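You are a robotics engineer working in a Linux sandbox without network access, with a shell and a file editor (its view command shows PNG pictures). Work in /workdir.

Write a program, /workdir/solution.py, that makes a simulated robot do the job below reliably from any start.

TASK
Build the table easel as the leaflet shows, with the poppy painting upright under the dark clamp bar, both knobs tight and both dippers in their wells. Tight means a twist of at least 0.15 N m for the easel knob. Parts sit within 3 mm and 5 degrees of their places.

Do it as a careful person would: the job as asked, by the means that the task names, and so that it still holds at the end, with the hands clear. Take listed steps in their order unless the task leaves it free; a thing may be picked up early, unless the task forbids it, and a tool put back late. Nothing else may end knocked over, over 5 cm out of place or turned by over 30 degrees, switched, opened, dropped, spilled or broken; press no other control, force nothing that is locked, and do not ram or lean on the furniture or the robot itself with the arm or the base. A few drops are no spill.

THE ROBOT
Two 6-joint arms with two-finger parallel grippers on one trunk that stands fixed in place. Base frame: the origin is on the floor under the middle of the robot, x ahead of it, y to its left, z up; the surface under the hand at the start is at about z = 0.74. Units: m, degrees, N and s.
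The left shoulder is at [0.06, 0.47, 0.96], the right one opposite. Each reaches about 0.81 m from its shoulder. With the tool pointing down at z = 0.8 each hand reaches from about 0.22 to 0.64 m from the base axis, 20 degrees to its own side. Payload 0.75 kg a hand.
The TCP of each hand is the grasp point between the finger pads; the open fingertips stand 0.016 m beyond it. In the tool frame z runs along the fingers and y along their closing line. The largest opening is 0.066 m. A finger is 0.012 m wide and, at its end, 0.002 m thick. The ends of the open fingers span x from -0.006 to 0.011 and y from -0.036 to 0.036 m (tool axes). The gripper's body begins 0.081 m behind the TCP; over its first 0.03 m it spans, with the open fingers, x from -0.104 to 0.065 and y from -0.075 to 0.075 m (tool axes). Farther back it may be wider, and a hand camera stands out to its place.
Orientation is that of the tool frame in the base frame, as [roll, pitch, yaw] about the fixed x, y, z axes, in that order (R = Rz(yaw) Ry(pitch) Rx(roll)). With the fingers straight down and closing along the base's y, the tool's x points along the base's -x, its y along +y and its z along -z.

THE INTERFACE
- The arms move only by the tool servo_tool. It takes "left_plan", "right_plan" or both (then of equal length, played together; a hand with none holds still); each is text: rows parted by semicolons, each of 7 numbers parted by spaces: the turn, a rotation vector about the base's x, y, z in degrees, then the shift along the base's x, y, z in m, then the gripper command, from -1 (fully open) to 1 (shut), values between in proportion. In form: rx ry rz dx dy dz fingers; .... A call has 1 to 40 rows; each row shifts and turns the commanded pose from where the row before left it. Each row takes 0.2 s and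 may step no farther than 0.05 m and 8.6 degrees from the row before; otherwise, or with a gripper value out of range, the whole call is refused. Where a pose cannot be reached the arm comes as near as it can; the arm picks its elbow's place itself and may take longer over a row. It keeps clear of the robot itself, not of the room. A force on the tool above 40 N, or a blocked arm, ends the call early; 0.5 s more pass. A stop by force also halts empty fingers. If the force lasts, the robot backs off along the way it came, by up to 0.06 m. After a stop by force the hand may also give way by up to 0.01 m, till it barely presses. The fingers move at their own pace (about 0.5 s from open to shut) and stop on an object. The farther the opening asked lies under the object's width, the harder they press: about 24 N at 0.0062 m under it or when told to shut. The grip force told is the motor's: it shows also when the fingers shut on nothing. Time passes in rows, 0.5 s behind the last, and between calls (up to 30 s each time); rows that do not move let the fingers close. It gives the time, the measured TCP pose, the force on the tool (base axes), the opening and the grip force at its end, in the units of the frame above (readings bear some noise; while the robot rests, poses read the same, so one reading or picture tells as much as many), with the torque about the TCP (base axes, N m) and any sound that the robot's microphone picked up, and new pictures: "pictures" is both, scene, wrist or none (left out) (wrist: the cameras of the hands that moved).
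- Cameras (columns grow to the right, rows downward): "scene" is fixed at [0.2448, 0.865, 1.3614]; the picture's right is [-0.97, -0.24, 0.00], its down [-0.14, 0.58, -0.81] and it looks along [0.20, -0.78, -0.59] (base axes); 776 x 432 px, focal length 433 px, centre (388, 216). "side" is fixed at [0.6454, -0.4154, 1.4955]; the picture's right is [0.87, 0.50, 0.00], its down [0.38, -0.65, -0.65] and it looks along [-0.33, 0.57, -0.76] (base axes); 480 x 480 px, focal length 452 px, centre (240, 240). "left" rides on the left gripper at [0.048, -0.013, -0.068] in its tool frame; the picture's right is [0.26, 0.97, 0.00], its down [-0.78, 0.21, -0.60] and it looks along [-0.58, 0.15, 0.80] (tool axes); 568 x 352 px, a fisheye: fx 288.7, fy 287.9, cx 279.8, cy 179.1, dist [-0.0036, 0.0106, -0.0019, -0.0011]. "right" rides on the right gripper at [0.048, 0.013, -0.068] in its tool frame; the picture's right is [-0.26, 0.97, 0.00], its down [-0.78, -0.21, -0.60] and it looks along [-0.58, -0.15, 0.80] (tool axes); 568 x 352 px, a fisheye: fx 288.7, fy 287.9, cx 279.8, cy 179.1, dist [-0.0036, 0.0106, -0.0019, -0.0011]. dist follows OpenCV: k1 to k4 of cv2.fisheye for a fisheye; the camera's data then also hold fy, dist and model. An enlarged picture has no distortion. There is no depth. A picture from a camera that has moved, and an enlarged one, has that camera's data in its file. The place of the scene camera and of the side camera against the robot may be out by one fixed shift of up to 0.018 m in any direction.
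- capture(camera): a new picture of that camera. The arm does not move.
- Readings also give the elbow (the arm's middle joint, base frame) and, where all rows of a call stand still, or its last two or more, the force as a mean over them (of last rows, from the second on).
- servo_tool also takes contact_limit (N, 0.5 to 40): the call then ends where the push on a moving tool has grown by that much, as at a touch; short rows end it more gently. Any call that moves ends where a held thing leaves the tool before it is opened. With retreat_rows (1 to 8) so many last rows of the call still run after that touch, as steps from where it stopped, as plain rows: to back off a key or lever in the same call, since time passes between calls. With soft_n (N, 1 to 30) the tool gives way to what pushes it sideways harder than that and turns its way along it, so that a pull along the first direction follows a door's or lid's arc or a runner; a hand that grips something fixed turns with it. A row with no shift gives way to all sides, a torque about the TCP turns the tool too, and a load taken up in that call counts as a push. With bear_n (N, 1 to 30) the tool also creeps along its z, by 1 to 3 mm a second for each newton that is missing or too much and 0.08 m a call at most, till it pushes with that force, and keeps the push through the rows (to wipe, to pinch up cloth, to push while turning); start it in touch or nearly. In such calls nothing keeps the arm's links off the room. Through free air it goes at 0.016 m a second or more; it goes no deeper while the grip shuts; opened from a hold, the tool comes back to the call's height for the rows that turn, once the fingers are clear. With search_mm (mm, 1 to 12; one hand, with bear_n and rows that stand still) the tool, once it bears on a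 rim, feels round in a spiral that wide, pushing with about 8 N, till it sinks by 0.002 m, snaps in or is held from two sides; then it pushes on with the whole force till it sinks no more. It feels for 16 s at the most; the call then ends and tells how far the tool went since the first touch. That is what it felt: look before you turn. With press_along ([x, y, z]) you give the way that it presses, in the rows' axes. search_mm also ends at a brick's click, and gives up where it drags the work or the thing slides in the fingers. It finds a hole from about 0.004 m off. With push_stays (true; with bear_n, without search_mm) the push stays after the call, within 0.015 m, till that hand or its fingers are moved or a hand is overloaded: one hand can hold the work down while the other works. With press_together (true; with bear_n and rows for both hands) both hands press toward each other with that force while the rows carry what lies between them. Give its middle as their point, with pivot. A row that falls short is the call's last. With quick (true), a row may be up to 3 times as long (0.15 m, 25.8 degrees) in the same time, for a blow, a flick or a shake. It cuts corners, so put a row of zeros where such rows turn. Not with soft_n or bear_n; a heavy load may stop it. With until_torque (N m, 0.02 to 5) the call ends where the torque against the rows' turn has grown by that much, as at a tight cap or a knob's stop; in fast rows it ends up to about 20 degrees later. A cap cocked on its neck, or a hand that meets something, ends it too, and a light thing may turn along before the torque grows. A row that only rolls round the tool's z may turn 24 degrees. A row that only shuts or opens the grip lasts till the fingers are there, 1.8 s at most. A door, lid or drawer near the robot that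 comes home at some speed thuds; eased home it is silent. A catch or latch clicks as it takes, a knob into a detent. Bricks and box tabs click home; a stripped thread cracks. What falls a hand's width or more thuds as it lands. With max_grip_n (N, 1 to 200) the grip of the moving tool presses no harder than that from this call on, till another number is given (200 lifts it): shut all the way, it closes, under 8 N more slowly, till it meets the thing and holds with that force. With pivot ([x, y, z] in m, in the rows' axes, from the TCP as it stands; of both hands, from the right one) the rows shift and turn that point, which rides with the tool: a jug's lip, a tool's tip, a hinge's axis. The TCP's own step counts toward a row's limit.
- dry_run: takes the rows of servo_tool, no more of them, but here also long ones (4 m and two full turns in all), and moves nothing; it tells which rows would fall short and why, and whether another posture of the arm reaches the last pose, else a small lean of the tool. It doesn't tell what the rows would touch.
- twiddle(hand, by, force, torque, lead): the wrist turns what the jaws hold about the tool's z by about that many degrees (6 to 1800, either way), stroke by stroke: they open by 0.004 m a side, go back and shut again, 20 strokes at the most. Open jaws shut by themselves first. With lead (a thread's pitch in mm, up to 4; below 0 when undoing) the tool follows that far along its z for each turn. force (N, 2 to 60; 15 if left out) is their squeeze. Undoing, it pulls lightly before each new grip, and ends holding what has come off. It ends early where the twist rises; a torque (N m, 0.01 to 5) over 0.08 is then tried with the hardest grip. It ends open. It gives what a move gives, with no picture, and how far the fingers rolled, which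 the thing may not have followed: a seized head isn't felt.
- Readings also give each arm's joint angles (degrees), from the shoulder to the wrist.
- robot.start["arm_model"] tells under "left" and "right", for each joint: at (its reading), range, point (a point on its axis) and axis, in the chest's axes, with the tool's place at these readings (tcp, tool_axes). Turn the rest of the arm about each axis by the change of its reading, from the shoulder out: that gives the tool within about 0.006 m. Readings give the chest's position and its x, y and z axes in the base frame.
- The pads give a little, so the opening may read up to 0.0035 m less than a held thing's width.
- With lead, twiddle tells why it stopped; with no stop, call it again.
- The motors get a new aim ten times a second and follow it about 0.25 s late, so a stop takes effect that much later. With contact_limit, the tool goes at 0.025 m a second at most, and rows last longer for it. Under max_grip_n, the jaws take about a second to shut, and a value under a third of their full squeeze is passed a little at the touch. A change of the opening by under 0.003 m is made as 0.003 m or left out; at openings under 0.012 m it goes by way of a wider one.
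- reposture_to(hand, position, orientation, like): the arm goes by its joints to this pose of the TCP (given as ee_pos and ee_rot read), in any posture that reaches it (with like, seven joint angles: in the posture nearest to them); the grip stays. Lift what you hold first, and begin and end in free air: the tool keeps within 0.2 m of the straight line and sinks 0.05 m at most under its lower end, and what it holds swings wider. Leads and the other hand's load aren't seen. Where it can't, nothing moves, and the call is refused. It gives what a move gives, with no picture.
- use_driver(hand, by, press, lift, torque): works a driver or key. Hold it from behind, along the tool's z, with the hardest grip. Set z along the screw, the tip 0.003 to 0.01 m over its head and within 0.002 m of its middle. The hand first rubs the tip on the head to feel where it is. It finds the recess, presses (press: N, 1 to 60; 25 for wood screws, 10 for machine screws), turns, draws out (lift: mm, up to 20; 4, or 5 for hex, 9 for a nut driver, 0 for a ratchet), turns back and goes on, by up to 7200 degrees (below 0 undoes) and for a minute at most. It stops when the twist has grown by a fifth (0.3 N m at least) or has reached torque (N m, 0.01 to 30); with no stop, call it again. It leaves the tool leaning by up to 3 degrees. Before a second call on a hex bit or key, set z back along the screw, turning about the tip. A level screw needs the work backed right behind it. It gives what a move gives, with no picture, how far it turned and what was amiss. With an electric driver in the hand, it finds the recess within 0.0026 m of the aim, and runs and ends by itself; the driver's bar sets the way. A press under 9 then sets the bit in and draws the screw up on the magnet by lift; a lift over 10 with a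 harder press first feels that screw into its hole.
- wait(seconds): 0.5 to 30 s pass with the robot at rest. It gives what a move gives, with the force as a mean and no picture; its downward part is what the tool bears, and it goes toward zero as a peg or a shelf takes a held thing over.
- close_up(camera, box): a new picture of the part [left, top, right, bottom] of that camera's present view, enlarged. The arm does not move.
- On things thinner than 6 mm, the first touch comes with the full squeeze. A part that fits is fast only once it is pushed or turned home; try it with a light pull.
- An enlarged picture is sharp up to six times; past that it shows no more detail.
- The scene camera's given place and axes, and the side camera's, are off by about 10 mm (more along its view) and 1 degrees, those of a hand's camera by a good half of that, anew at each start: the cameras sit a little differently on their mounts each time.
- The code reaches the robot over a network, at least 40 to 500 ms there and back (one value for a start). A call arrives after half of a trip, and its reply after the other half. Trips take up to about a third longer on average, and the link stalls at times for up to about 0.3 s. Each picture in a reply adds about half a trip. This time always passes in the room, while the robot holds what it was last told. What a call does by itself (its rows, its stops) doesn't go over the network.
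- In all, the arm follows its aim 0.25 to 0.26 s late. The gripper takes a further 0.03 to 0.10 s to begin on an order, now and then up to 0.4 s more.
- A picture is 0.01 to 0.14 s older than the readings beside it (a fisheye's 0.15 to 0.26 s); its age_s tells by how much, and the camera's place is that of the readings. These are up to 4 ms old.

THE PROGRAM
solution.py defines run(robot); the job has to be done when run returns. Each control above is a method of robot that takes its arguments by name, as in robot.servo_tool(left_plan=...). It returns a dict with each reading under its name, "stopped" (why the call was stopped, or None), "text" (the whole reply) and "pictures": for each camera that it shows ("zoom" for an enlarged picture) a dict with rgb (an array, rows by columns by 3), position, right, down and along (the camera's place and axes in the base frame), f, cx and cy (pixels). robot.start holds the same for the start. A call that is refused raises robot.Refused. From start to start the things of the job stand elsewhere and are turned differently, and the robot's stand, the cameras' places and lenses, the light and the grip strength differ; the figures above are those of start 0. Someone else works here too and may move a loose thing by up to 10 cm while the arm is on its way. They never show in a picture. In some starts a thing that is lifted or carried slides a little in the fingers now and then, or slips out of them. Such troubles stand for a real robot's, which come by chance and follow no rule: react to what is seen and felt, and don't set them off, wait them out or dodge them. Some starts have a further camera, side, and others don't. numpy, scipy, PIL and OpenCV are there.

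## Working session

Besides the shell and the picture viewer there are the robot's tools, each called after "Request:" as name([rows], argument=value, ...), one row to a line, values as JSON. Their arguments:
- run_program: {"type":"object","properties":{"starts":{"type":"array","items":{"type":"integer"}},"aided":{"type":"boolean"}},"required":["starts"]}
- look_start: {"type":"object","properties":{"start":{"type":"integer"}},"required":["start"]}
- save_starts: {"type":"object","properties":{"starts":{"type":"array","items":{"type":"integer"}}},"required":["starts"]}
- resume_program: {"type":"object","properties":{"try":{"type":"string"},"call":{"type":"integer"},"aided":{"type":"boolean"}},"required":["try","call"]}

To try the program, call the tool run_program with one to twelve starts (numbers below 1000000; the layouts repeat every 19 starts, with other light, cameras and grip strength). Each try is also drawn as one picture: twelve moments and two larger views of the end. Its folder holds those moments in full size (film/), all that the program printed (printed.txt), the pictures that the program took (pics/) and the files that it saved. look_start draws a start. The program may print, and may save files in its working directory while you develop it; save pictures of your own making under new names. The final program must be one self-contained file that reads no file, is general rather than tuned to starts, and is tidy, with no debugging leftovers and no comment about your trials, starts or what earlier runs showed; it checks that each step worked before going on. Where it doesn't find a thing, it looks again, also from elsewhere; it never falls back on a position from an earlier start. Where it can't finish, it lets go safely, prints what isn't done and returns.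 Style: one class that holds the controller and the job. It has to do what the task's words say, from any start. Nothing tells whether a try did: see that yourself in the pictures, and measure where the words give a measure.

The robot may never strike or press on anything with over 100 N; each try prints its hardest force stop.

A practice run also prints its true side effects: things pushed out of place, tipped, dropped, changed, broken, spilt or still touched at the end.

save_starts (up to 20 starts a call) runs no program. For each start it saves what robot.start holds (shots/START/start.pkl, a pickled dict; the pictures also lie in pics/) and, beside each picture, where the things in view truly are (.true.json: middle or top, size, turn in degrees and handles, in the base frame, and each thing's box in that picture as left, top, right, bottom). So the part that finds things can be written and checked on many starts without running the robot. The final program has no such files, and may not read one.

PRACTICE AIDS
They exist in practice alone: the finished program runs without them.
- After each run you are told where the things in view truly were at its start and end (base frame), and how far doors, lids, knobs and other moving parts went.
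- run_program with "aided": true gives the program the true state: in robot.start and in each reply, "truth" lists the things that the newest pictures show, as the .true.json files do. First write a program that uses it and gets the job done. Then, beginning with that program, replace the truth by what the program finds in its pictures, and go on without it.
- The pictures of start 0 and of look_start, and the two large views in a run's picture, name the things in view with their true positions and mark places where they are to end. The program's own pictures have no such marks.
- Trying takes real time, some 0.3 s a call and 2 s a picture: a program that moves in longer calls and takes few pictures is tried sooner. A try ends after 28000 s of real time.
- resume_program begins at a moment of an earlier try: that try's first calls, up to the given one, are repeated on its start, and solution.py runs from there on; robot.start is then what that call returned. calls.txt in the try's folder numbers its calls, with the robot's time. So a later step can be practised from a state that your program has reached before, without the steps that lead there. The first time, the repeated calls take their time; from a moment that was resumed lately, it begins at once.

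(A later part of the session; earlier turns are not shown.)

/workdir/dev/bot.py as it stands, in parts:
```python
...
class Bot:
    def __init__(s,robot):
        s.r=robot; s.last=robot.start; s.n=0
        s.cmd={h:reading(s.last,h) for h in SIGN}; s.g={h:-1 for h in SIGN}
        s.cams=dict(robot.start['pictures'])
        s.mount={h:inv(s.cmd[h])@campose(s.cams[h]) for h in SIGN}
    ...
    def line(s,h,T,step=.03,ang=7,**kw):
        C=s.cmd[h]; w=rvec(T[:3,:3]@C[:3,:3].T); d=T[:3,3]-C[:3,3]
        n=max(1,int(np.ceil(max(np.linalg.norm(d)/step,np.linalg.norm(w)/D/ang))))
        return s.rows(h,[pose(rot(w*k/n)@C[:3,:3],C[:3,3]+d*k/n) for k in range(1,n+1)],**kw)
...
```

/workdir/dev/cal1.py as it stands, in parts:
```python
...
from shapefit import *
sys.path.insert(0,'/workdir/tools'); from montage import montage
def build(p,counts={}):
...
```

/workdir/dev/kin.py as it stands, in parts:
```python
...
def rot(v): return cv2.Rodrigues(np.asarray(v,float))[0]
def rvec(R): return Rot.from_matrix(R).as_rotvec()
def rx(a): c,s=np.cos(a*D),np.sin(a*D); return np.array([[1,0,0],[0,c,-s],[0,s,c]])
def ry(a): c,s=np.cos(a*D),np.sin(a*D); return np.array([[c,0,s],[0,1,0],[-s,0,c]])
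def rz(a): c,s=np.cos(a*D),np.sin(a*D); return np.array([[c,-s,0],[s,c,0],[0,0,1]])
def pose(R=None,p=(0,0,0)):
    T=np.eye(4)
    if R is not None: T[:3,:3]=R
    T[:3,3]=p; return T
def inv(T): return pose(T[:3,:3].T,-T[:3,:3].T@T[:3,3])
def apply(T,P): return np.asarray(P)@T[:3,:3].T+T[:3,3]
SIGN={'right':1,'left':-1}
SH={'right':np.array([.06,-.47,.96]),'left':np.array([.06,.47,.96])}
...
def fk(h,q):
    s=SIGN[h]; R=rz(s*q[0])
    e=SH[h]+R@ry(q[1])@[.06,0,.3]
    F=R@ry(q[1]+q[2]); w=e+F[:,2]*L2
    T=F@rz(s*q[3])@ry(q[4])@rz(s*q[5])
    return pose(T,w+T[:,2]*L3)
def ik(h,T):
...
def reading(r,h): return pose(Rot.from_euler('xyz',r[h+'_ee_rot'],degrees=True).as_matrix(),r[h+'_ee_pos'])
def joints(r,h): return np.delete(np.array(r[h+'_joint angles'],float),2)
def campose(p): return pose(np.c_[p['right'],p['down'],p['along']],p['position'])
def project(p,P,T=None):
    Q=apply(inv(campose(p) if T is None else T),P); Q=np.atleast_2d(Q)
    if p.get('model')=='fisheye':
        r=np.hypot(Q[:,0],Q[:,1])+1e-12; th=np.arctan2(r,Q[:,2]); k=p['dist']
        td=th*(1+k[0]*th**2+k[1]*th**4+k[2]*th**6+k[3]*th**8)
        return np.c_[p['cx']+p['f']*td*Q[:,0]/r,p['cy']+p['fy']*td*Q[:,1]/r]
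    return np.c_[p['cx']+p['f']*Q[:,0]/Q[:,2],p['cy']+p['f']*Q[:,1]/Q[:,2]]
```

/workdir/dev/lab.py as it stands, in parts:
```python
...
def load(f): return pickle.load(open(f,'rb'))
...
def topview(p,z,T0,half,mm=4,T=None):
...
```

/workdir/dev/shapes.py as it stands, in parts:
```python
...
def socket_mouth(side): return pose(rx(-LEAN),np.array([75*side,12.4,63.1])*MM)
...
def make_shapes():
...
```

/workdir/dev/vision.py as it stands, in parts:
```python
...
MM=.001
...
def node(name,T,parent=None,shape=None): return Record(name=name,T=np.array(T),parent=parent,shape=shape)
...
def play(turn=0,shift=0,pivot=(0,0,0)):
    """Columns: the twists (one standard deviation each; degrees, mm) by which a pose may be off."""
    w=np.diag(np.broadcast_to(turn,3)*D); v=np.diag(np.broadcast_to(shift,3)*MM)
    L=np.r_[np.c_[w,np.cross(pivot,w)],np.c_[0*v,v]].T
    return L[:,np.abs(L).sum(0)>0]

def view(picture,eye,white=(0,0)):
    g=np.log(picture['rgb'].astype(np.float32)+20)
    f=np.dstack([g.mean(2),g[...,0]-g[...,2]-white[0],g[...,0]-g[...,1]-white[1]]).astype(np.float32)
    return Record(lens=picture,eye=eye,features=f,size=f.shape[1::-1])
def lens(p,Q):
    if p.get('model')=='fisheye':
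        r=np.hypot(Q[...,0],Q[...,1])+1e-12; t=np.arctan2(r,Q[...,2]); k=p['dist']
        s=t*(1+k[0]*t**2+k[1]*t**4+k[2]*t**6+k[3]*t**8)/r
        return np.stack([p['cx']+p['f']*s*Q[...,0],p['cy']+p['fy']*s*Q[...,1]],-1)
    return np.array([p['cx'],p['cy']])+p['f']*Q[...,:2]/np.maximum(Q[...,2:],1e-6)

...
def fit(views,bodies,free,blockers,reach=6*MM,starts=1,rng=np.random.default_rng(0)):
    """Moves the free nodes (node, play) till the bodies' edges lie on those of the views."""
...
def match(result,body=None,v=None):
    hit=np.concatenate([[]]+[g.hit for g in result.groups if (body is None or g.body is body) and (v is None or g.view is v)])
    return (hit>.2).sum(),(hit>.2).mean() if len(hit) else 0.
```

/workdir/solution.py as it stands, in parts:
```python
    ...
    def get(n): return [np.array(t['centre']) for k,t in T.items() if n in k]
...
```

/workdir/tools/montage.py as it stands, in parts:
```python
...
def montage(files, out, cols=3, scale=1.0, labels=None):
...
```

View /workdir/view/a.png

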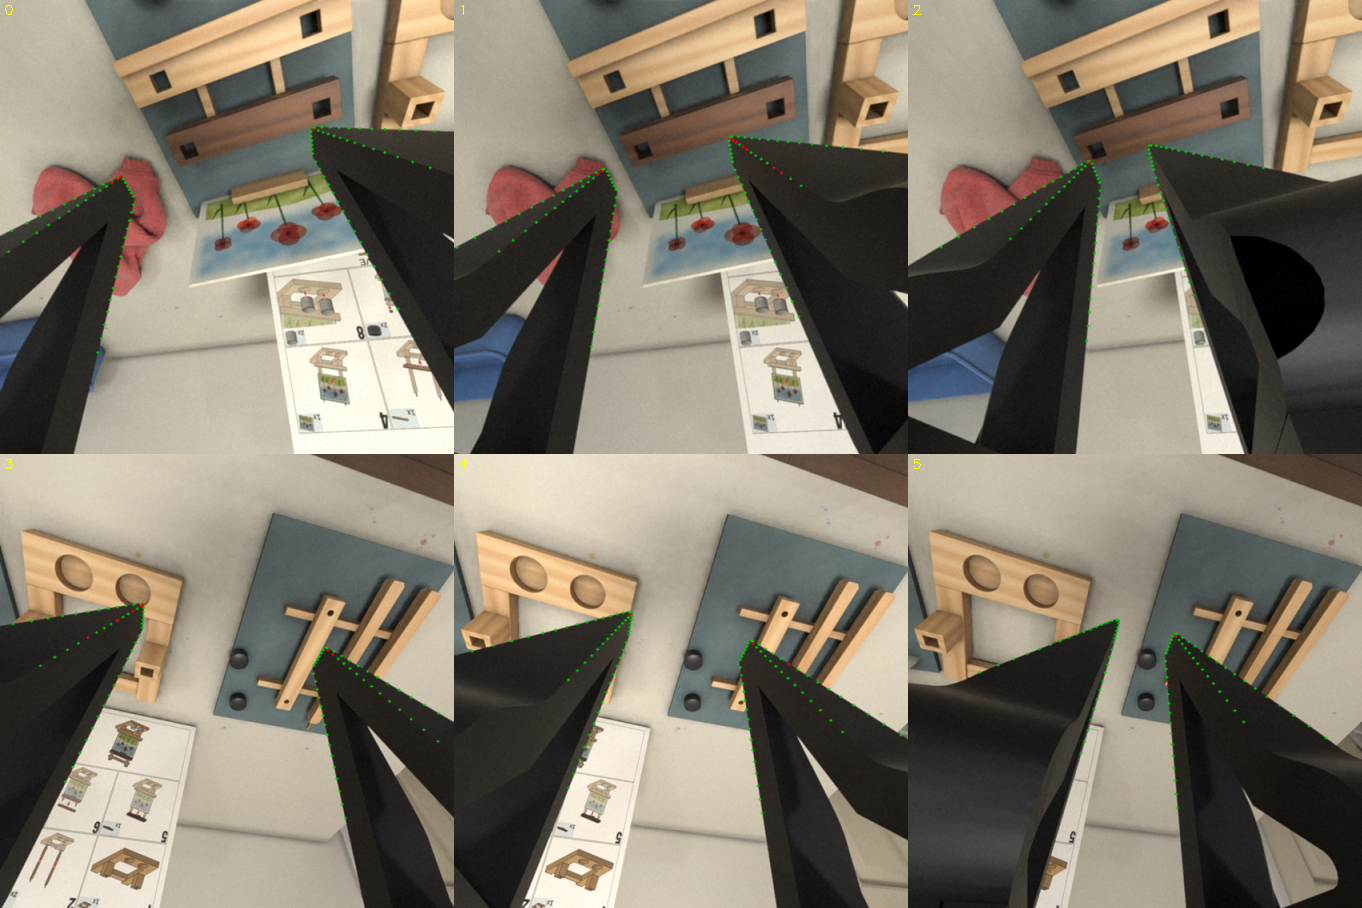

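```bash
cd /workdir/dev && sed -i 's/g=g or Record(.*/g=g or Record(x0=-.45,x1=9.5,y0=0,y1=1.6,z=16,X0=-18.1,X1=19.5,Y0=4.96,Y1=23.9)/' shapes.py && cat >> lab.py <<'E'
def truth_bodies(truth,S):
    from vision import node
    out=[]
    for t in truth:
        n=t['name']; c=np.array(t['centre']); R=rz(t.get('yaw',0)); fl=lambda z,o=(0,0,0): pose(R,[c[0],c[1],z])@pose(None,o)
        if 'base' in n: k,T='base',fl(.74)
        elif 'board' in n: k,T=('boardR' if t['size'][2]>.03 else 'boardL'),fl(.74)
        elif 'post' in n: k,T='post',fl(c[2])@pose(rx(-90))@pose(None,[0,0,-.13])
        elif 'head' in n: k,T='head',fl(c[2]-.007)
        elif 'ledge' in n: k,T='ledge',fl(c[2]-.011,[0,.007,0])
        elif 'clamp' in n: k,T='clamp',fl(c[2]-.0063,[0,.004,0])
        elif 'knob' in n: k,T='knob',fl(c[2]-.009)
        elif 'dipper' in n: k,T='dipper',fl(c[2]-.02)
        elif 'poppy' in n: k,T='painting',fl(c[2]-.075)
        else: continue
        out.append(node(k,T,None,S[k])); out[-1].truth=t
    return out
E
cat > cal2.py <<'E'
import glob,time
from lab import *
from shapes import *
S=make_shapes(); mounts=pickle.load(open('mounts.pkl','rb')); data={}
for st in (10,11,8):
    bodies=truth_bodies(load(f'/workdir/runs/006_start{st}/truth.pk'),S); V=[]
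    for f in sorted(glob.glob(f'/workdir/runs/006_start{st}/*cal.pkl')):
        p=load(f); h=p['cam']; tool=node('tool',reading(p['state'],h)); eye=node('eye',mounts[st,h][1],tool)
        v=view(p,eye,(.12,.03)); v.tool=tool; v.h=h
        v.fs=[node(k,pose(None,[0,s*.033,0]),tool,S[k]) for k,s in(('fingerA',1),('fingerB',-1))]
        r=fit([v],bodies,[(tool,play(2.5,6))],bodies+v.fs,30*MM,40); r=fit([v],bodies,[(tool,play(2.5,6))],bodies+v.fs,6*MM)
        v.m=match(r)
        if v.m[1]>.55: V.append(v)
        else: print('bad',f,v.m)
    for it in range(2):
        fs=[f for v in V for f in v.fs]
        import vision; o0=vision.outline
        vision.outline=lambda b,v,bl:o0(b,v,bodies+v.fs)
        r=fit(V,bodies,[(v.tool,play(1,3)) for v in V]+[(b,play([.1,.5,.1],[.5,.1,.5]) if b.name=='post' else play([0,0,.4],[.4,.4,0])) for b in bodies],bodies,3*MM)
        vision.outline=o0
    print(st,match(r),len(V))
    data[st]=[(v.h,joints(v.lens['state'],v.h),reading(v.lens['state'],v.h),v.tool.T,v.lens['state'][v.h+'_force'],r.cov[6*i:6*i+6,6*i:6*i+6],campose(v.lens)) for i,v in enumerate(V)]
pickle.dump(data,open('caldata.pkl','wb'))
E
export OMP_NUM_THREADS=1; time python3 cal2.py
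cat > cal3.py <<'E'
from lab import *
from scipy.optimize import least_squares
data=pickle.load(open('caldata.pkl','rb'))
np.set_printoptions(suppress=True,linewidth=200,precision=2)
def axes(h,q):
    s=SIGN[h]; R=rz(s*q[0]); e=SH[h]+R@ry(q[1])@[.06,0,.3]; F=R@ry(q[1]+q[2]); w=e+F[:,2]*L2; G=F@rz(s*q[3]); T=G@ry(q[4])
    return np.array([[0,0,s],R[:,1],R[:,1],s*F[:,2],G[:,1],s*T[:,2]]),np.array([SH[h],SH[h],e,w,w,w]),e,w,T
def grav(h,q):
    a,p,e,w,T=axes(h,q); ms=[(.8,(SH[h]+e)/2+(e-SH[h])*.2,1),(.75,(e+w)/2+(w-e)*.1,2),(.75,w+T[:,2]*.085,4)]
    return np.array([sum(np.cross(c-p[j],[0,0,-9.8*m])@a[j] for m,c,k in ms if k>=j) for j in range(6)])
if __name__=='__main__':
 for st,rows in data.items():
  for h in SIGN:
    R=[r for r in rows if r[0]==h]
    Q=[min(ik(h,r[2]),key=lambda q:abs(q-r[1]).sum()) for r in R]; G=[grav(h,q) for q in Q]
    def res(x,mode):
        out=[]
        for r,q,g in zip(R,Q,G):
            dq=x[:6].copy()
            if mode>=2: dq=dq+x[18:24]*g
            if mode>=3: dq=dq+x[24:30]*np.tanh(g/.1)
            T=fk(h,q+dq)
            if mode>=1: T=pose(None,SH[h])@pose(rot(x[6:9]*D),x[9:12]*.001)@pose(None,-SH[h])@T@pose(rot(x[12:15]*D),x[15:18]*.001)
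            E=inv(T)@r[3]; out+=[*(rvec(E[:3,:3])/D*3),*(E[:3,3]*1000)]
        return np.r_[out,x*.2]
    for mode in range(4):
        s=least_squares(res,np.zeros(30),args=(mode,)); e=s.fun[:-30].reshape(-1,6)
        print(st,h,mode,'rms deg',np.sqrt((e[:,:3]**2).mean(0))/3,'mm',np.sqrt((e[:,3:]**2).mean(0)))
        if mode in(0,2): print('     ',s.x[:6] if mode==0 else s.x[:24].reshape(4,6).round(2).tolist())
E
python3 cal3.py
```

```text
10 (np.int64(27101), np.float64(0.8876842450049132)) 44
11 (np.int64(27134), np.float64(0.9127421959095802)) 44
8 (np.int64(26271), np.float64(0.8923573369565218)) 44
10 right 0 rms deg [0.25 0.26 0.14] mm [1.   0.63 0.75]
      [ 0.23  0.14 -0.14 -0.77  0.07 -0.63]
10 right 1 rms deg [0.08 0.07 0.06] mm [0.34 0.41 0.24]
10 right 2 rms deg [0.08 0.07 0.05] mm [0.34 0.42 0.22]
      [[0.1, 0.64, 0.31, -0.74, -0.08, -0.34], [0.07, -0.65, 0.1, 0.6, 0.83, 0.6], [0.06, 0.15, -0.34, -0.71, 0.44, -0.92], [-0.0, 0.0, -0.04, 0.09, 0.19, 0.0]]
10 right 3 rms deg [0.08 0.07 0.05] mm [0.34 0.42 0.22]
10 left 0 rms deg [0.22 0.25 0.1 ] mm [1.26 0.82 0.96]
      [-1.4  -0.04  0.13  3.3   0.57 -0.47]
10 left 1 rms deg [0.08 0.07 0.08] mm [0.32 0.39 0.33]
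10 left 2 rms deg [0.08 0.07 0.08] mm [0.32 0.37 0.33]
      [[-0.54, 0.86, -0.16, 3.5, 0.64, -0.11], [-0.39, -0.66, 0.54, 1.74, 3.36, 0.32], [-0.07, 0.1, 0.11, -1.19, 0.28, -0.28], [-0.0, -0.0, 0.01, 0.11, 0.2, 0.0]]
10 left 3 rms deg [0.08 0.07 0.08] mm [0.32 0.37 0.33]
11 right 0 rms deg [0.3  0.24 0.11] mm [1.18 1.23 0.68]
      [ 1.08  0.17  0.13 -2.42 -1.03  1.35]
11 right 1 rms deg [0.09 0.07 0.05] mm [0.31 0.46 0.26]
11 right 2 rms deg [0.09 0.07 0.06] mm [0.3  0.43 0.25]
      [[0.36, 0.39, 0.54, -2.3, -0.99, 0.54], [-0.06, -0.38, 0.36, -2.24, 1.84, -0.34], [0.15, 0.07, 0.54, -1.01, 0.59, -0.76], [-0.0, -0.0, -0.12, -0.12, -0.09, 0.0]]
11 right 3 rms deg [0.09 0.07 0.06] mm [0.29 0.43 0.25]
11 left 0 rms deg [0.27 0.21 0.12] mm [1.81 1.7  1.44]
      [ 0.32  0.58 -0.53 -1.75  0.97  1.23]
11 left 1 rms deg [0.08 0.08 0.07] mm [0.33 0.48 0.35]
11 left 2 rms deg [0.08 0.08 0.07] mm [0.34 0.47 0.34]
      [[0.29, 0.04, 0.53, -1.67, 0.99, 0.73], [0.03, -0.19, -0.29, 5.13, -1.17, 0.24], [-0.1, 0.05, -0.73, -1.05, 0.29, -0.1], [0.0, 0.0, -0.06, 0.07, 0.01, 0.0]]
11 left 3 rms deg [0.08 0.08 0.07] mm [0.34 0.47 0.34]
8 right 0 rms deg [0.6  0.53 0.33] mm [1.72 2.84 1.54]
      [-1.72  0.74 -1.19  2.76  2.8  -2.25]
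8 right 1 rms deg [0.2  0.14 0.16] mm [0.4  0.81 0.49]
8 right 2 rms deg [0.21 0.13 0.14] mm [0.46 0.78 0.46]
      [[-0.36, -0.03, -0.3, 2.76, 2.58, -0.76], [0.28, 0.14, -0.36, 8.96, -2.89, 0.67], [0.1, 0.22, -0.76, -1.18, 0.77, 0.66], [0.0, 0.01, 0.05, 0.65, 0.31, 0.0]]
8 right 3 rms deg [0.21 0.14 0.14] mm [0.44 0.79 0.46]
8 left 0 rms deg [0.2  0.24 0.13] mm [0.93 1.16 1.15]
      [ 0.   -0.66  1.12  0.54 -1.63  0.62]
8 left 1 rms deg [0.08 0.08 0.05] mm [0.31 0.45 0.25]
8 left 2 rms deg [0.08 0.07 0.06] mm [0.32 0.42 0.24]
      [[-0.14, 0.33, 0.51, 0.72, -1.68, 0.21], [-0.27, -0.66, 0.13, -3.4, 0.72, 0.9], [-0.1, 0.13, -0.21, -0.97, 0.5, 0.19], [-0.0, 0.01, 0.03, 0.18, 0.06, 0.0]]
8 left 3 rms deg [0.09 0.07 0.06] mm [0.32 0.4  0.24]
real	1m30.204s
user	1m26.894s
sys	0m3.092s
```

```bash
cd /workdir/dev && cat > cal4.py <<'E'
from cal3 import *
for st,h in((8,'right'),(11,'left'),(10,'left')):
    R=[r for r in data[st] if r[0]==h]
    Q=[min(ik(h,r[2]),key=lambda q:abs(q-r[1]).sum()) for r in R]; G=[grav(h,q) for q in Q]
    dirs=[np.sign(b-a) for a,b in zip([Q[0]]+Q,Q)]
    def res(x,mode):
        out=[]
        for r,q,g,d in zip(R,Q,G,dirs):
            dq=x[:6].copy()
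            if mode==1: dq+=x[18:24]*d
            if mode==2: dq+=x[18:24]*q*D
            if mode==3: dq+=x[18:24]*np.sin(q*D)+x[24:30]*np.cos(q*D)
            if mode==4: dq+=x[18:24]*np.tanh(g/.03)+x[24:30]*g
            T=pose(None,SH[h])@pose(rot(x[6:9]*D),x[9:12]*.001)@pose(None,-SH[h])@fk(h,q+dq)@pose(rot(x[12:15]*D),x[15:18]*.001)
            E=inv(T)@r[3]; out+=[*(rvec(E[:3,:3])/D*3),*(E[:3,3]*1000)]
        return np.r_[out,x*.2]
    for mode in range(5):
        s=least_squares(res,np.zeros(30),args=(mode,)); e=s.fun[:-30].reshape(-1,6)
        print(st,h,mode,'rms deg',np.sqrt((e[:,:3]**2).mean(0))/3,'mm',np.sqrt((e[:,3:]**2).mean(0)),s.x[18:] if mode else '')
        if mode==0 and st==8: print(np.c_[np.array(Q).round(),e/[3,3,3,1,1,1],np.array(G)[:,3:5]])
E
python3 cal4.py
cat > tv.py <<'E'
from lab import *
sys.path.insert(0,'/workdir/tools'); from montage import montage
ims=[]
for st,cam in((3,'scene'),(7,'scene'),(16,'side'),(2,'scene'),(12,'scene'),(15,'side')):
    p=load(f'/workdir/shots/{st}/start.pkl')['pictures'][cam]
    im=topview(p,0,pose(None,[.5,0,.74]),.7,.5)
    im=cv2.remap(cv2.cvtColor(p['rgb'],cv2.COLOR_RGB2BGR),*(project(p,np.array([[x,y,.74] for x in np.arange(1.0,.1,-.002) for y in np.arange(.8,-.7,-.002)])).astype(np.float32).reshape(450,750,2).transpose(2,0,1).copy()),cv2.INTER_LINEAR)
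    for x in np.arange(.2,1,.1): r=int((1-x)/.002); cv2.line(im,(0,r),(750,r),(255,0,0)); cv2.putText(im,'%.1f'%x,(0,r),0,.4,(0,0,255))
    for y in np.arange(-.6,.8,.1): c=int((.8-y)/.002); cv2.line(im,(c,0),(c,450),(255,0,0)); cv2.putText(im,'%.1f'%y,(c,445),0,.4,(0,0,255))
    ims.append(im)
montage(ims,'/workdir/view/a.png',2,1,['3','7','16','2','12','15'])
E
python3 tv.py
```

```text
8 right 0 rms deg [0.2  0.14 0.16] mm [0.4  0.81 0.49] 
[[  12.      8.     98.     48.     90.     33.     -0.13    0.04   -0.08    0.2    -0.55   -0.44   -0.45   -0.18]
 [  51.     37.     50.     18.     78.     77.      0.11   -0.08   -0.02    0.16   -0.01    0.07   -0.19    0.15]
 [  18.      7.    113.     61.     63.     49.     -0.15    0.19   -0.11   -0.67   -0.57   -0.57   -0.42   -0.15]
 [  26.     13.    106.     62.     61.     32.     -0.14   -0.06   -0.12    0.22   -0.31   -0.44   -0.42   -0.13]
 [  50.    -25.    133.     12.     55.     33.     -0.13    0.01   -0.02    0.14    0.4    -0.49   -0.1     0.17]
 [  20.     -8.    128.     53.     57.     36.     -0.13    0.08   -0.08   -0.03   -0.07   -0.34   -0.36   -0.08]
 [  17.     52.     46.     52.    119.     37.      0.81   -0.38    0.67    0.3     3.36    1.85   -0.43   -0.25]
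 [  21.      1.    104.     -2.     67.   -118.      0.03   -0.25   -0.08    0.62   -0.28    0.01    0.02    0.08]
 [  71.    -13.    124.    -14.     73.     36.     -0.1     0.11   -0.01   -0.34   -0.14   -0.27    0.13   -0.05]
 [  39.     45.     41.     18.    108.     -8.      0.07   -0.     -0.07    0.62   -0.35    0.13   -0.19   -0.14]
 [  10.     45.     58.     38.    124.    -10.     -0.16   -0.04   -0.14    0.77   -0.84    0.03   -0.31   -0.38]
 [  65.     18.     82.     -6.     84.     30.     -0.06    0.13    0.09   -0.32   -0.18   -0.02    0.07   -0.05]
 [  35.      1.    105.     24.     51.    113.     -0.02    0.19   -0.08   -0.25   -0.33   -0.03   -0.19    0.2 ]
 [  62.    -11.    126.    -56.     43.   -109.     -0.07    0.08    0.11   -0.75    0.52    0.12    0.32    0.05]
 [  50.    -13.    117.     -3.     79.     -1.      0.01   -0.1     0.06   -0.33    0.32    0.4     0.03   -0.03]
 [  31.     16.     78.     19.    106.      5.     -0.03    0.03   -0.06   -0.19   -0.27   -0.5    -0.2    -0.21]
 [  47.     23.     71.    -20.     85.    -94.      0.04   -0.09   -0.02    0.23   -0.21    0.26    0.21    0.01]
 [  39.      1.    106.    -16.     58.    -92.     -0.05   -0.17   -0.04    0.09   -0.6    -0.01    0.14    0.15]
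 [  69.     13.     91.     -7.     69.     73.      0.23    0.11    0.     -0.25    0.44    0.01    0.07    0.08]
 [  43.     35.     53.     28.     84.     75.      0.06   -0.02   -0.03   -0.12   -0.24   -0.23   -0.29    0.08]
 [  70.      3.    114.    -44.     80.    -43.     -0.1     0.26    0.01   -0.52    0.19    0.04    0.38   -0.21]
 [  53.     45.     42.    -29.     99.   -129.     -0.08   -0.03   -0.      0.38   -0.24    0.41    0.3    -0.06]]
8 right 1 rms deg [0.21 0.15 0.16] mm [0.4  0.76 0.47] [-0.03 -0.01 -0.   -0.04 -0.01  0.05  0.    0.    0.    0.    0.    0.  ]
8 right 2 rms deg [0.22 0.14 0.14] mm [0.42 0.74 0.44] [-0.19 -0.14 -0.16 -0.22 -0.13 -0.    0.    0.    0.    0.    0.    0.  ]
8 right 3 rms deg [0.22 0.14 0.14] mm [0.38 0.72 0.46] [-0.02 -0.05 -0.29 -0.28 -0.1   0.01  0.28  0.38  0.2   0.    0.16 -0.01]
8 right 4 rms deg [0.21 0.14 0.14] mm [0.43 0.79 0.46] [ 0.   -0.01 -0.14 -0.03  0.05  0.    0.    0.01  0.04  0.77  0.08  0.  ]
11 left 0 rms deg [0.08 0.08 0.07] mm [0.33 0.48 0.35] 
11 left 1 rms deg [0.08 0.08 0.07] mm [0.32 0.49 0.33] [-0.02  0.    0.01  0.    0.01 -0.02  0.    0.    0.    0.    0.    0.  ]
11 left 2 rms deg [0.08 0.07 0.07] mm [0.33 0.46 0.35] [ 0.08  0.07  0.01 -0.04  0.01  0.01  0.    0.    0.    0.    0.    0.  ]
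11 left 3 rms deg [0.08 0.07 0.07] mm [0.33 0.46 0.34] [ 0.08  0.09 -0.01 -0.06 -0.06  0.   -0.05  0.05 -0.02 -0.01 -0.02 -0.01]
11 left 4 rms deg [0.08 0.08 0.07] mm [0.33 0.47 0.34] [ 0.    0.02  0.27 -0.01  0.02 -0.    0.    0.   -0.06  0.11 -0.05  0.  ]
10 left 0 rms deg [0.08 0.07 0.08] mm [0.32 0.39 0.33] 
10 left 1 rms deg [0.08 0.07 0.06] mm [0.32 0.39 0.32] [-0.01  0.    0.01  0.02 -0.   -0.05  0.    0.    0.    0.    0.    0.  ]
10 left 2 rms deg [0.09 0.07 0.07] mm [0.32 0.37 0.33] [ 0.01 -0.02 -0.02  0.04 -0.08 -0.02  0.    0.    0.    0.    0.    0.  ]
10 left 3 rms deg [0.09 0.07 0.06] mm [0.3  0.37 0.29] [ 0.19 -0.19  0.04  0.02 -0.06 -0.03  0.23 -0.26  0.05  0.06  0.09 -0.05]
10 left 4 rms deg [0.09 0.07 0.08] mm [0.32 0.37 0.33] [-0.    0.43 -0.07  0.02  0.01  0.   -0.   -0.    0.    0.04  0.13  0.  ]
```

View /workdir/view/a.png

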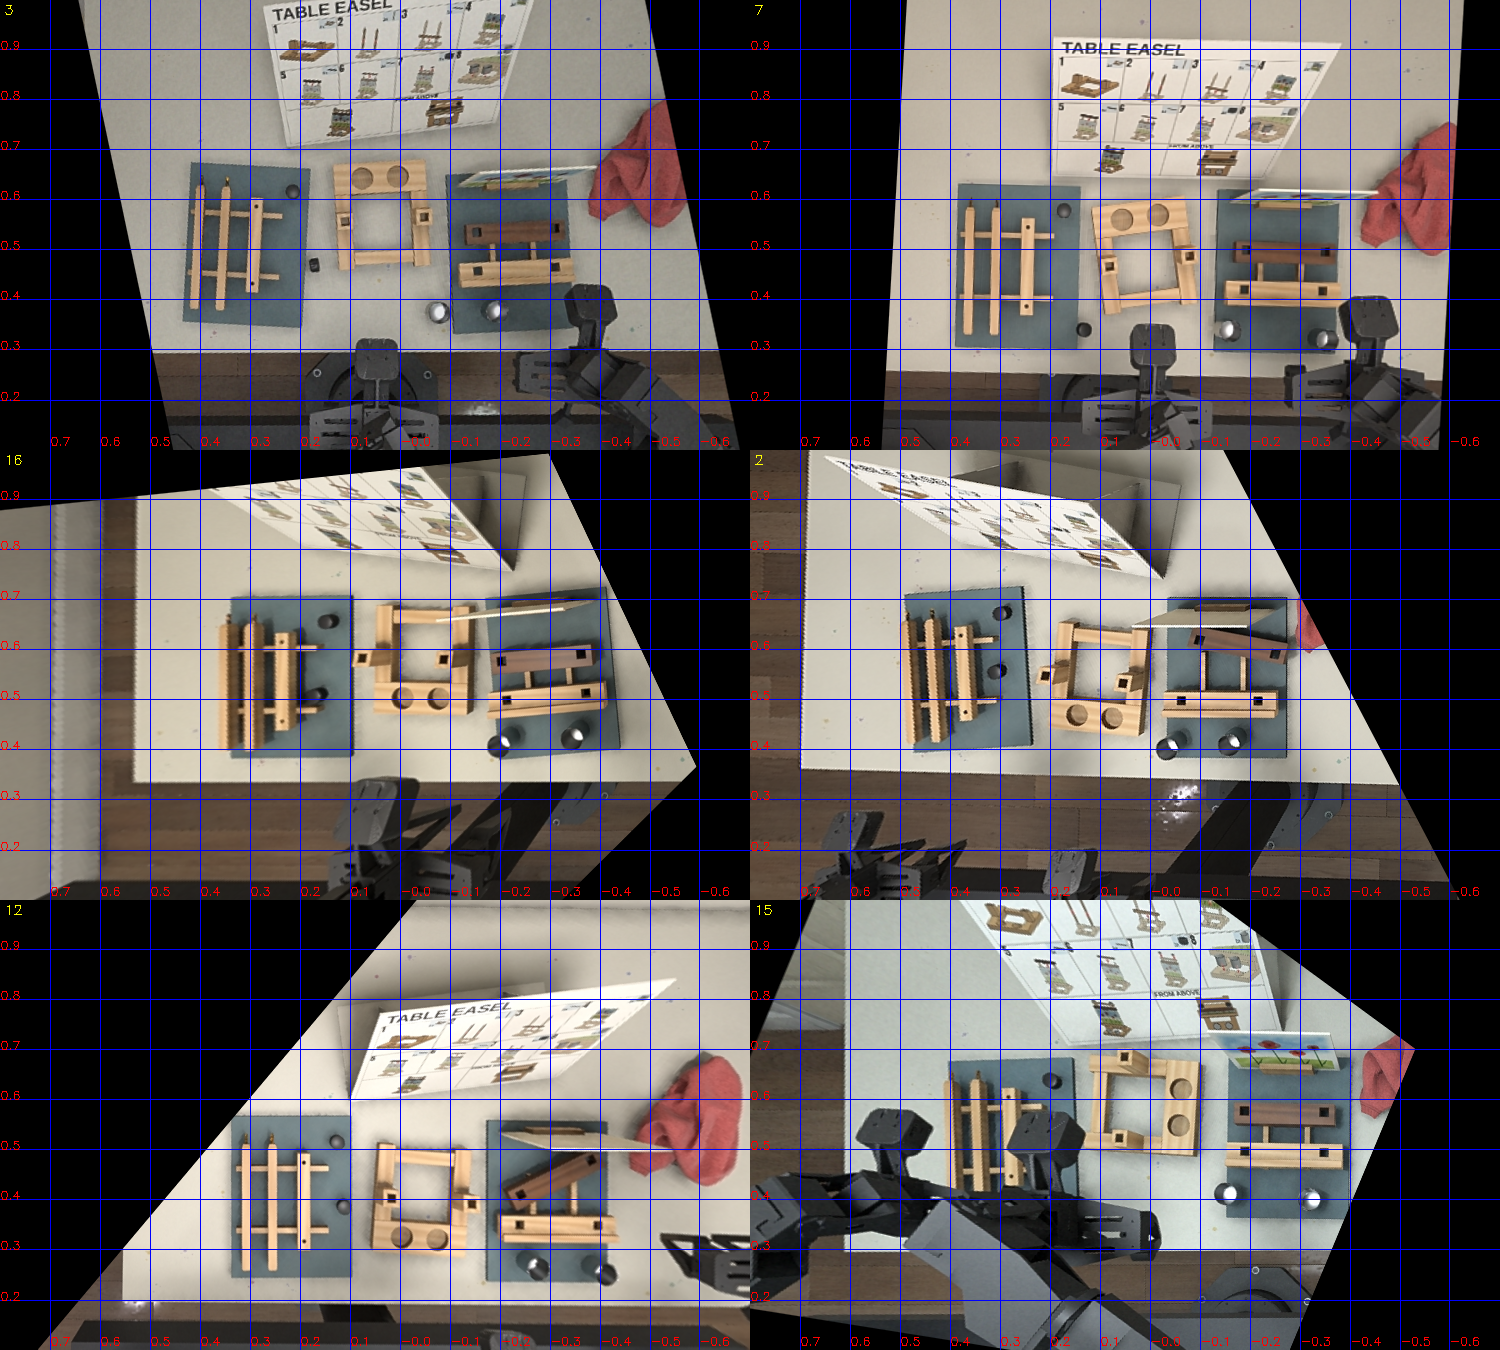

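```bash
cd /workdir/dev && cat > layouts.py <<'E'
import json
from lab import *
def truth(i):
    T={}
    for c in ['scene','side','left','right']:
        try:
            for t in json.load(open(f'/workdir/shots/{i}/pics/000_{c}.true.json'))['things']: T[(t['name'],tuple(t['centre']))]=t
        except FileNotFoundError: pass
    L=list(T.values())
    if not any('board' in t['name'] and t['size'][2]<.03 for t in L):
        h=[t for t in L if 'head' in t['name']][0]; c=np.array(h['centre'])+rz(h['yaw'])@[0,.02,0]
        L.append(dict(name='easel parts board',centre=[c[0],c[1],.752],size=[.24,.32,.025],yaw=h['yaw']-90))
    return L
E
cat > reach.py <<'E'
from layouts import *
from shapes import *
S=make_shapes()
def slack(h,T):
    w=T[...,:3,3]-T[...,:3,2]*L3-SH[h]; return .598-np.linalg.norm(w,axis=-1)
def grip(p,tilt): return pose(ry(tilt)@rx(180),np.array(p)*MM)
E=socket_mouth(0)
def ops(B):
    o={}
    o['ledge']=np.max([np.minimum(slack('right',B@E@grip([95,-7,235],t)),slack('right',B@E@grip([95,-7,10],t))) for t in(45,55)],0)
    o['paint']=np.max([slack('right',B@E@grip([90,-10,170],t)) for t in(45,60)],0)
    o['clamp']=np.max([slack('right',B@E@grip([20,-4,240],t)) for t in(30,45)],0)
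    o['head']=np.max([slack('left',B@E@grip([-20*np.sign(-t),0,235],t)) for t in(-45,-30,0,30,45)],0)
    k={h:[slack(h,B@E@grip([75*s,0,235],0)) for s in(1,-1)] for h in SIGN}
    o['knobL']=np.minimum(*k['left']); o['knobAny']=np.minimum(*np.maximum(k['left'],k['right']))
    return o
for i in range(19):
    bs=truth_bodies(truth(i),S); g=lambda n:[b for b in bs if b.name==n][0]
    bl,br=g('boardL').T,g('boardR').T; edge=round((bl[0,3]-.205)/.05)*.05
    ring=np.r_[[[x,y,0] for x in(-.091,.091) for y in np.linspace(-.105,.105,8)],[[x,y,0] for y in(-.105,.105) for x in np.linspace(-.091,.091,8)]]
    c=[]
    for yaw in range(-180,180,10):
        for x in np.arange(edge+.09,edge+.2,.01):
            for y in np.arange(br[1,3]+.19,bl[1,3]-.19,.005):
                B=pose(rz(yaw),[x,y,.74]); P=apply(B,ring)
                if P[:,0].min()<edge-.005: continue
                if min((np.abs(apply(inv(b),P)[:,:2])-[.12,.16]).max(1).min() for b in(bl,br))<.006: continue
                c.append(B)
    c=np.array(c); o=ops(c); f=lambda B:'(%.2f %.2f %4d)'%(B[0,3],B[1,3],np.degrees(np.arctan2(B[1,0],B[0,0])))
    build=np.min([o[k] for k in('ledge','paint','clamp','head')],0); nom=np.abs(c[:,1,0]+1)<.07
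    out='%2d edge %.2f gap %.3f..%.3f '%(i,edge,br[1,3]+.12,bl[1,3]-.12)
    for n,s in(('buildNom',np.where(nom,build,-1)),('build',build),('allL',np.minimum(build,o['knobL'])),('allAny',np.minimum(build,o['knobAny'])),('kL',o['knobL']),('kAny',o['knobAny'])):
        out+=' %s %4d%s'%(n,1000*s.max(),f(c[s.argmax()]))
    print(out)
E
python3 reach.py
```

```text
 0 edge 0.20 gap -0.005..0.285  buildNom   46(0.33 0.13 -110) build   51(0.33 0.14 -160) allL   15(0.31 0.16 -170) allAny   15(0.31 0.16 -170) kL  139(0.34 0.14   50) kAny  139(0.34 0.14   50)
 1 edge 0.30 gap -0.007..0.302  buildNom   -9(0.43 0.12 -110) build   39(0.41 0.10 -170) allL  -29(0.39 0.16 -180) allAny  -29(0.39 0.16 -180) kL   96(0.44 0.14   50) kAny   96(0.44 0.14   50)
 2 edge 0.35 gap -0.014..0.272  buildNom  -38(0.48 0.12 -110) build   12(0.44 0.10 -180) allL  -72(0.44 0.15 -180) allAny  -72(0.44 0.15 -180) kL   39(0.45 0.16   90) kAny   39(0.45 0.16   90)
 3 edge 0.30 gap -0.093..0.194  buildNom   32(0.40 0.01  -90) build   50(0.39 0.08 -180) allL  -78(0.40 0.10  -90) allAny  -32(0.42 0.04  160) kL   41(0.44 0.05   40) kAny   51(0.40 0.01   90)
 4 edge 0.25 gap -0.156..0.135  buildNom   71(0.35 -0.00  -90) build   71(0.35 -0.00  -90) allL  -92(0.35 0.03  -90) allAny   32(0.37 -0.01  160) kL   25(0.37 -0.00   20) kAny   77(0.35 -0.00   90)
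 5 edge 0.30 gap -0.090..0.185  buildNom   30(0.40 0.01  -90) build   48(0.41 0.05  170) allL  -86(0.40 0.09  -90) allAny  -33(0.39 0.02 -180) kL   19(0.42 0.05   20) kAny   49(0.40 0.01   90)
 6 edge 0.30 gap -0.128..0.146  buildNom   35(0.40 0.00  -90) build   35(0.40 0.00  -90) allL -115(0.40 0.04  -90) allAny  -17(0.41 0.00  170) kL   -5(0.39 0.03    0) kAny   55(0.40 0.00   90)
 7 edge 0.25 gap -0.135..0.135  buildNom   72(0.35 -0.00  -90) build   72(0.35 -0.00  -90) allL  -92(0.35 0.03  -90) allAny   18(0.36 -0.01  170) kL   22(0.34 0.02    0) kAny   77(0.35 -0.00   90)
 8 edge 0.20 gap -0.094..0.226  buildNom  101(0.30 0.01  -90) build  101(0.30 0.01  -90) allL    0(0.30 0.13  -90) allAny   24(0.29 0.02 -180) kL  114(0.33 0.08   29) kAny  114(0.33 0.08   29)
 9 edge 0.30 gap -0.037..0.249  buildNom    3(0.43 0.10 -110) build   39(0.41 0.10 -170) allL  -51(0.40 0.14  -90) allAny  -51(0.40 0.14  -90) kL   52(0.42 0.13   80) kAny   52(0.42 0.13   80)
10 edge 0.25 gap -0.211..0.096  buildNom   68(0.35 -0.01  -90) build   68(0.35 -0.01  -90) allL -102(0.38 -0.05  -29) allAny   39(0.39 -0.07  140) kL    1(0.38 -0.05   29) kAny   79(0.39 -0.07  140)
11 edge 0.20 gap -0.042..0.241  buildNom   74(0.33 0.09 -110) build   74(0.33 0.09 -110) allL    2(0.30 0.13  -90) allAny    2(0.30 0.13  -90) kL  120(0.33 0.09   29) kAny  120(0.33 0.09   29)
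12 edge 0.20 gap -0.185..0.085  buildNom   96(0.30 -0.01  -90) build   96(0.30 -0.01  -90) allL  -94(0.32 -0.05  100) allAny    7(0.30 -0.01  -90) kL   17(0.29 -0.03    0) kAny   84(0.29 -0.07 -180)
13 edge 0.30 gap -0.159..0.155  buildNom   35(0.40 0.00  -90) build   44(0.42 0.01  160) allL -106(0.40 0.06  -90) allAny   14(0.43 -0.02  150) kL   12(0.44 0.01   40) kAny   55(0.40 0.00   90)Traceback (most recent call last):
  File "/workdir/dev/reach.py", line 19, in <module>
    bl,br=g('boardL').T,g('boardR').T; edge=round((bl[0,3]-.205)/.05)*.05
                        ~^^^^^^^^^^
  File "/workdir/dev/reach.py", line 18, in <lambda>
    bs=truth_bodies(truth(i),S); g=lambda n:[b for b in bs if b.name==n][0]
                                            ~~~~~~~~~~~~~~~~~~~~~~~~~~~~^^^
IndexError: list index out of range
```

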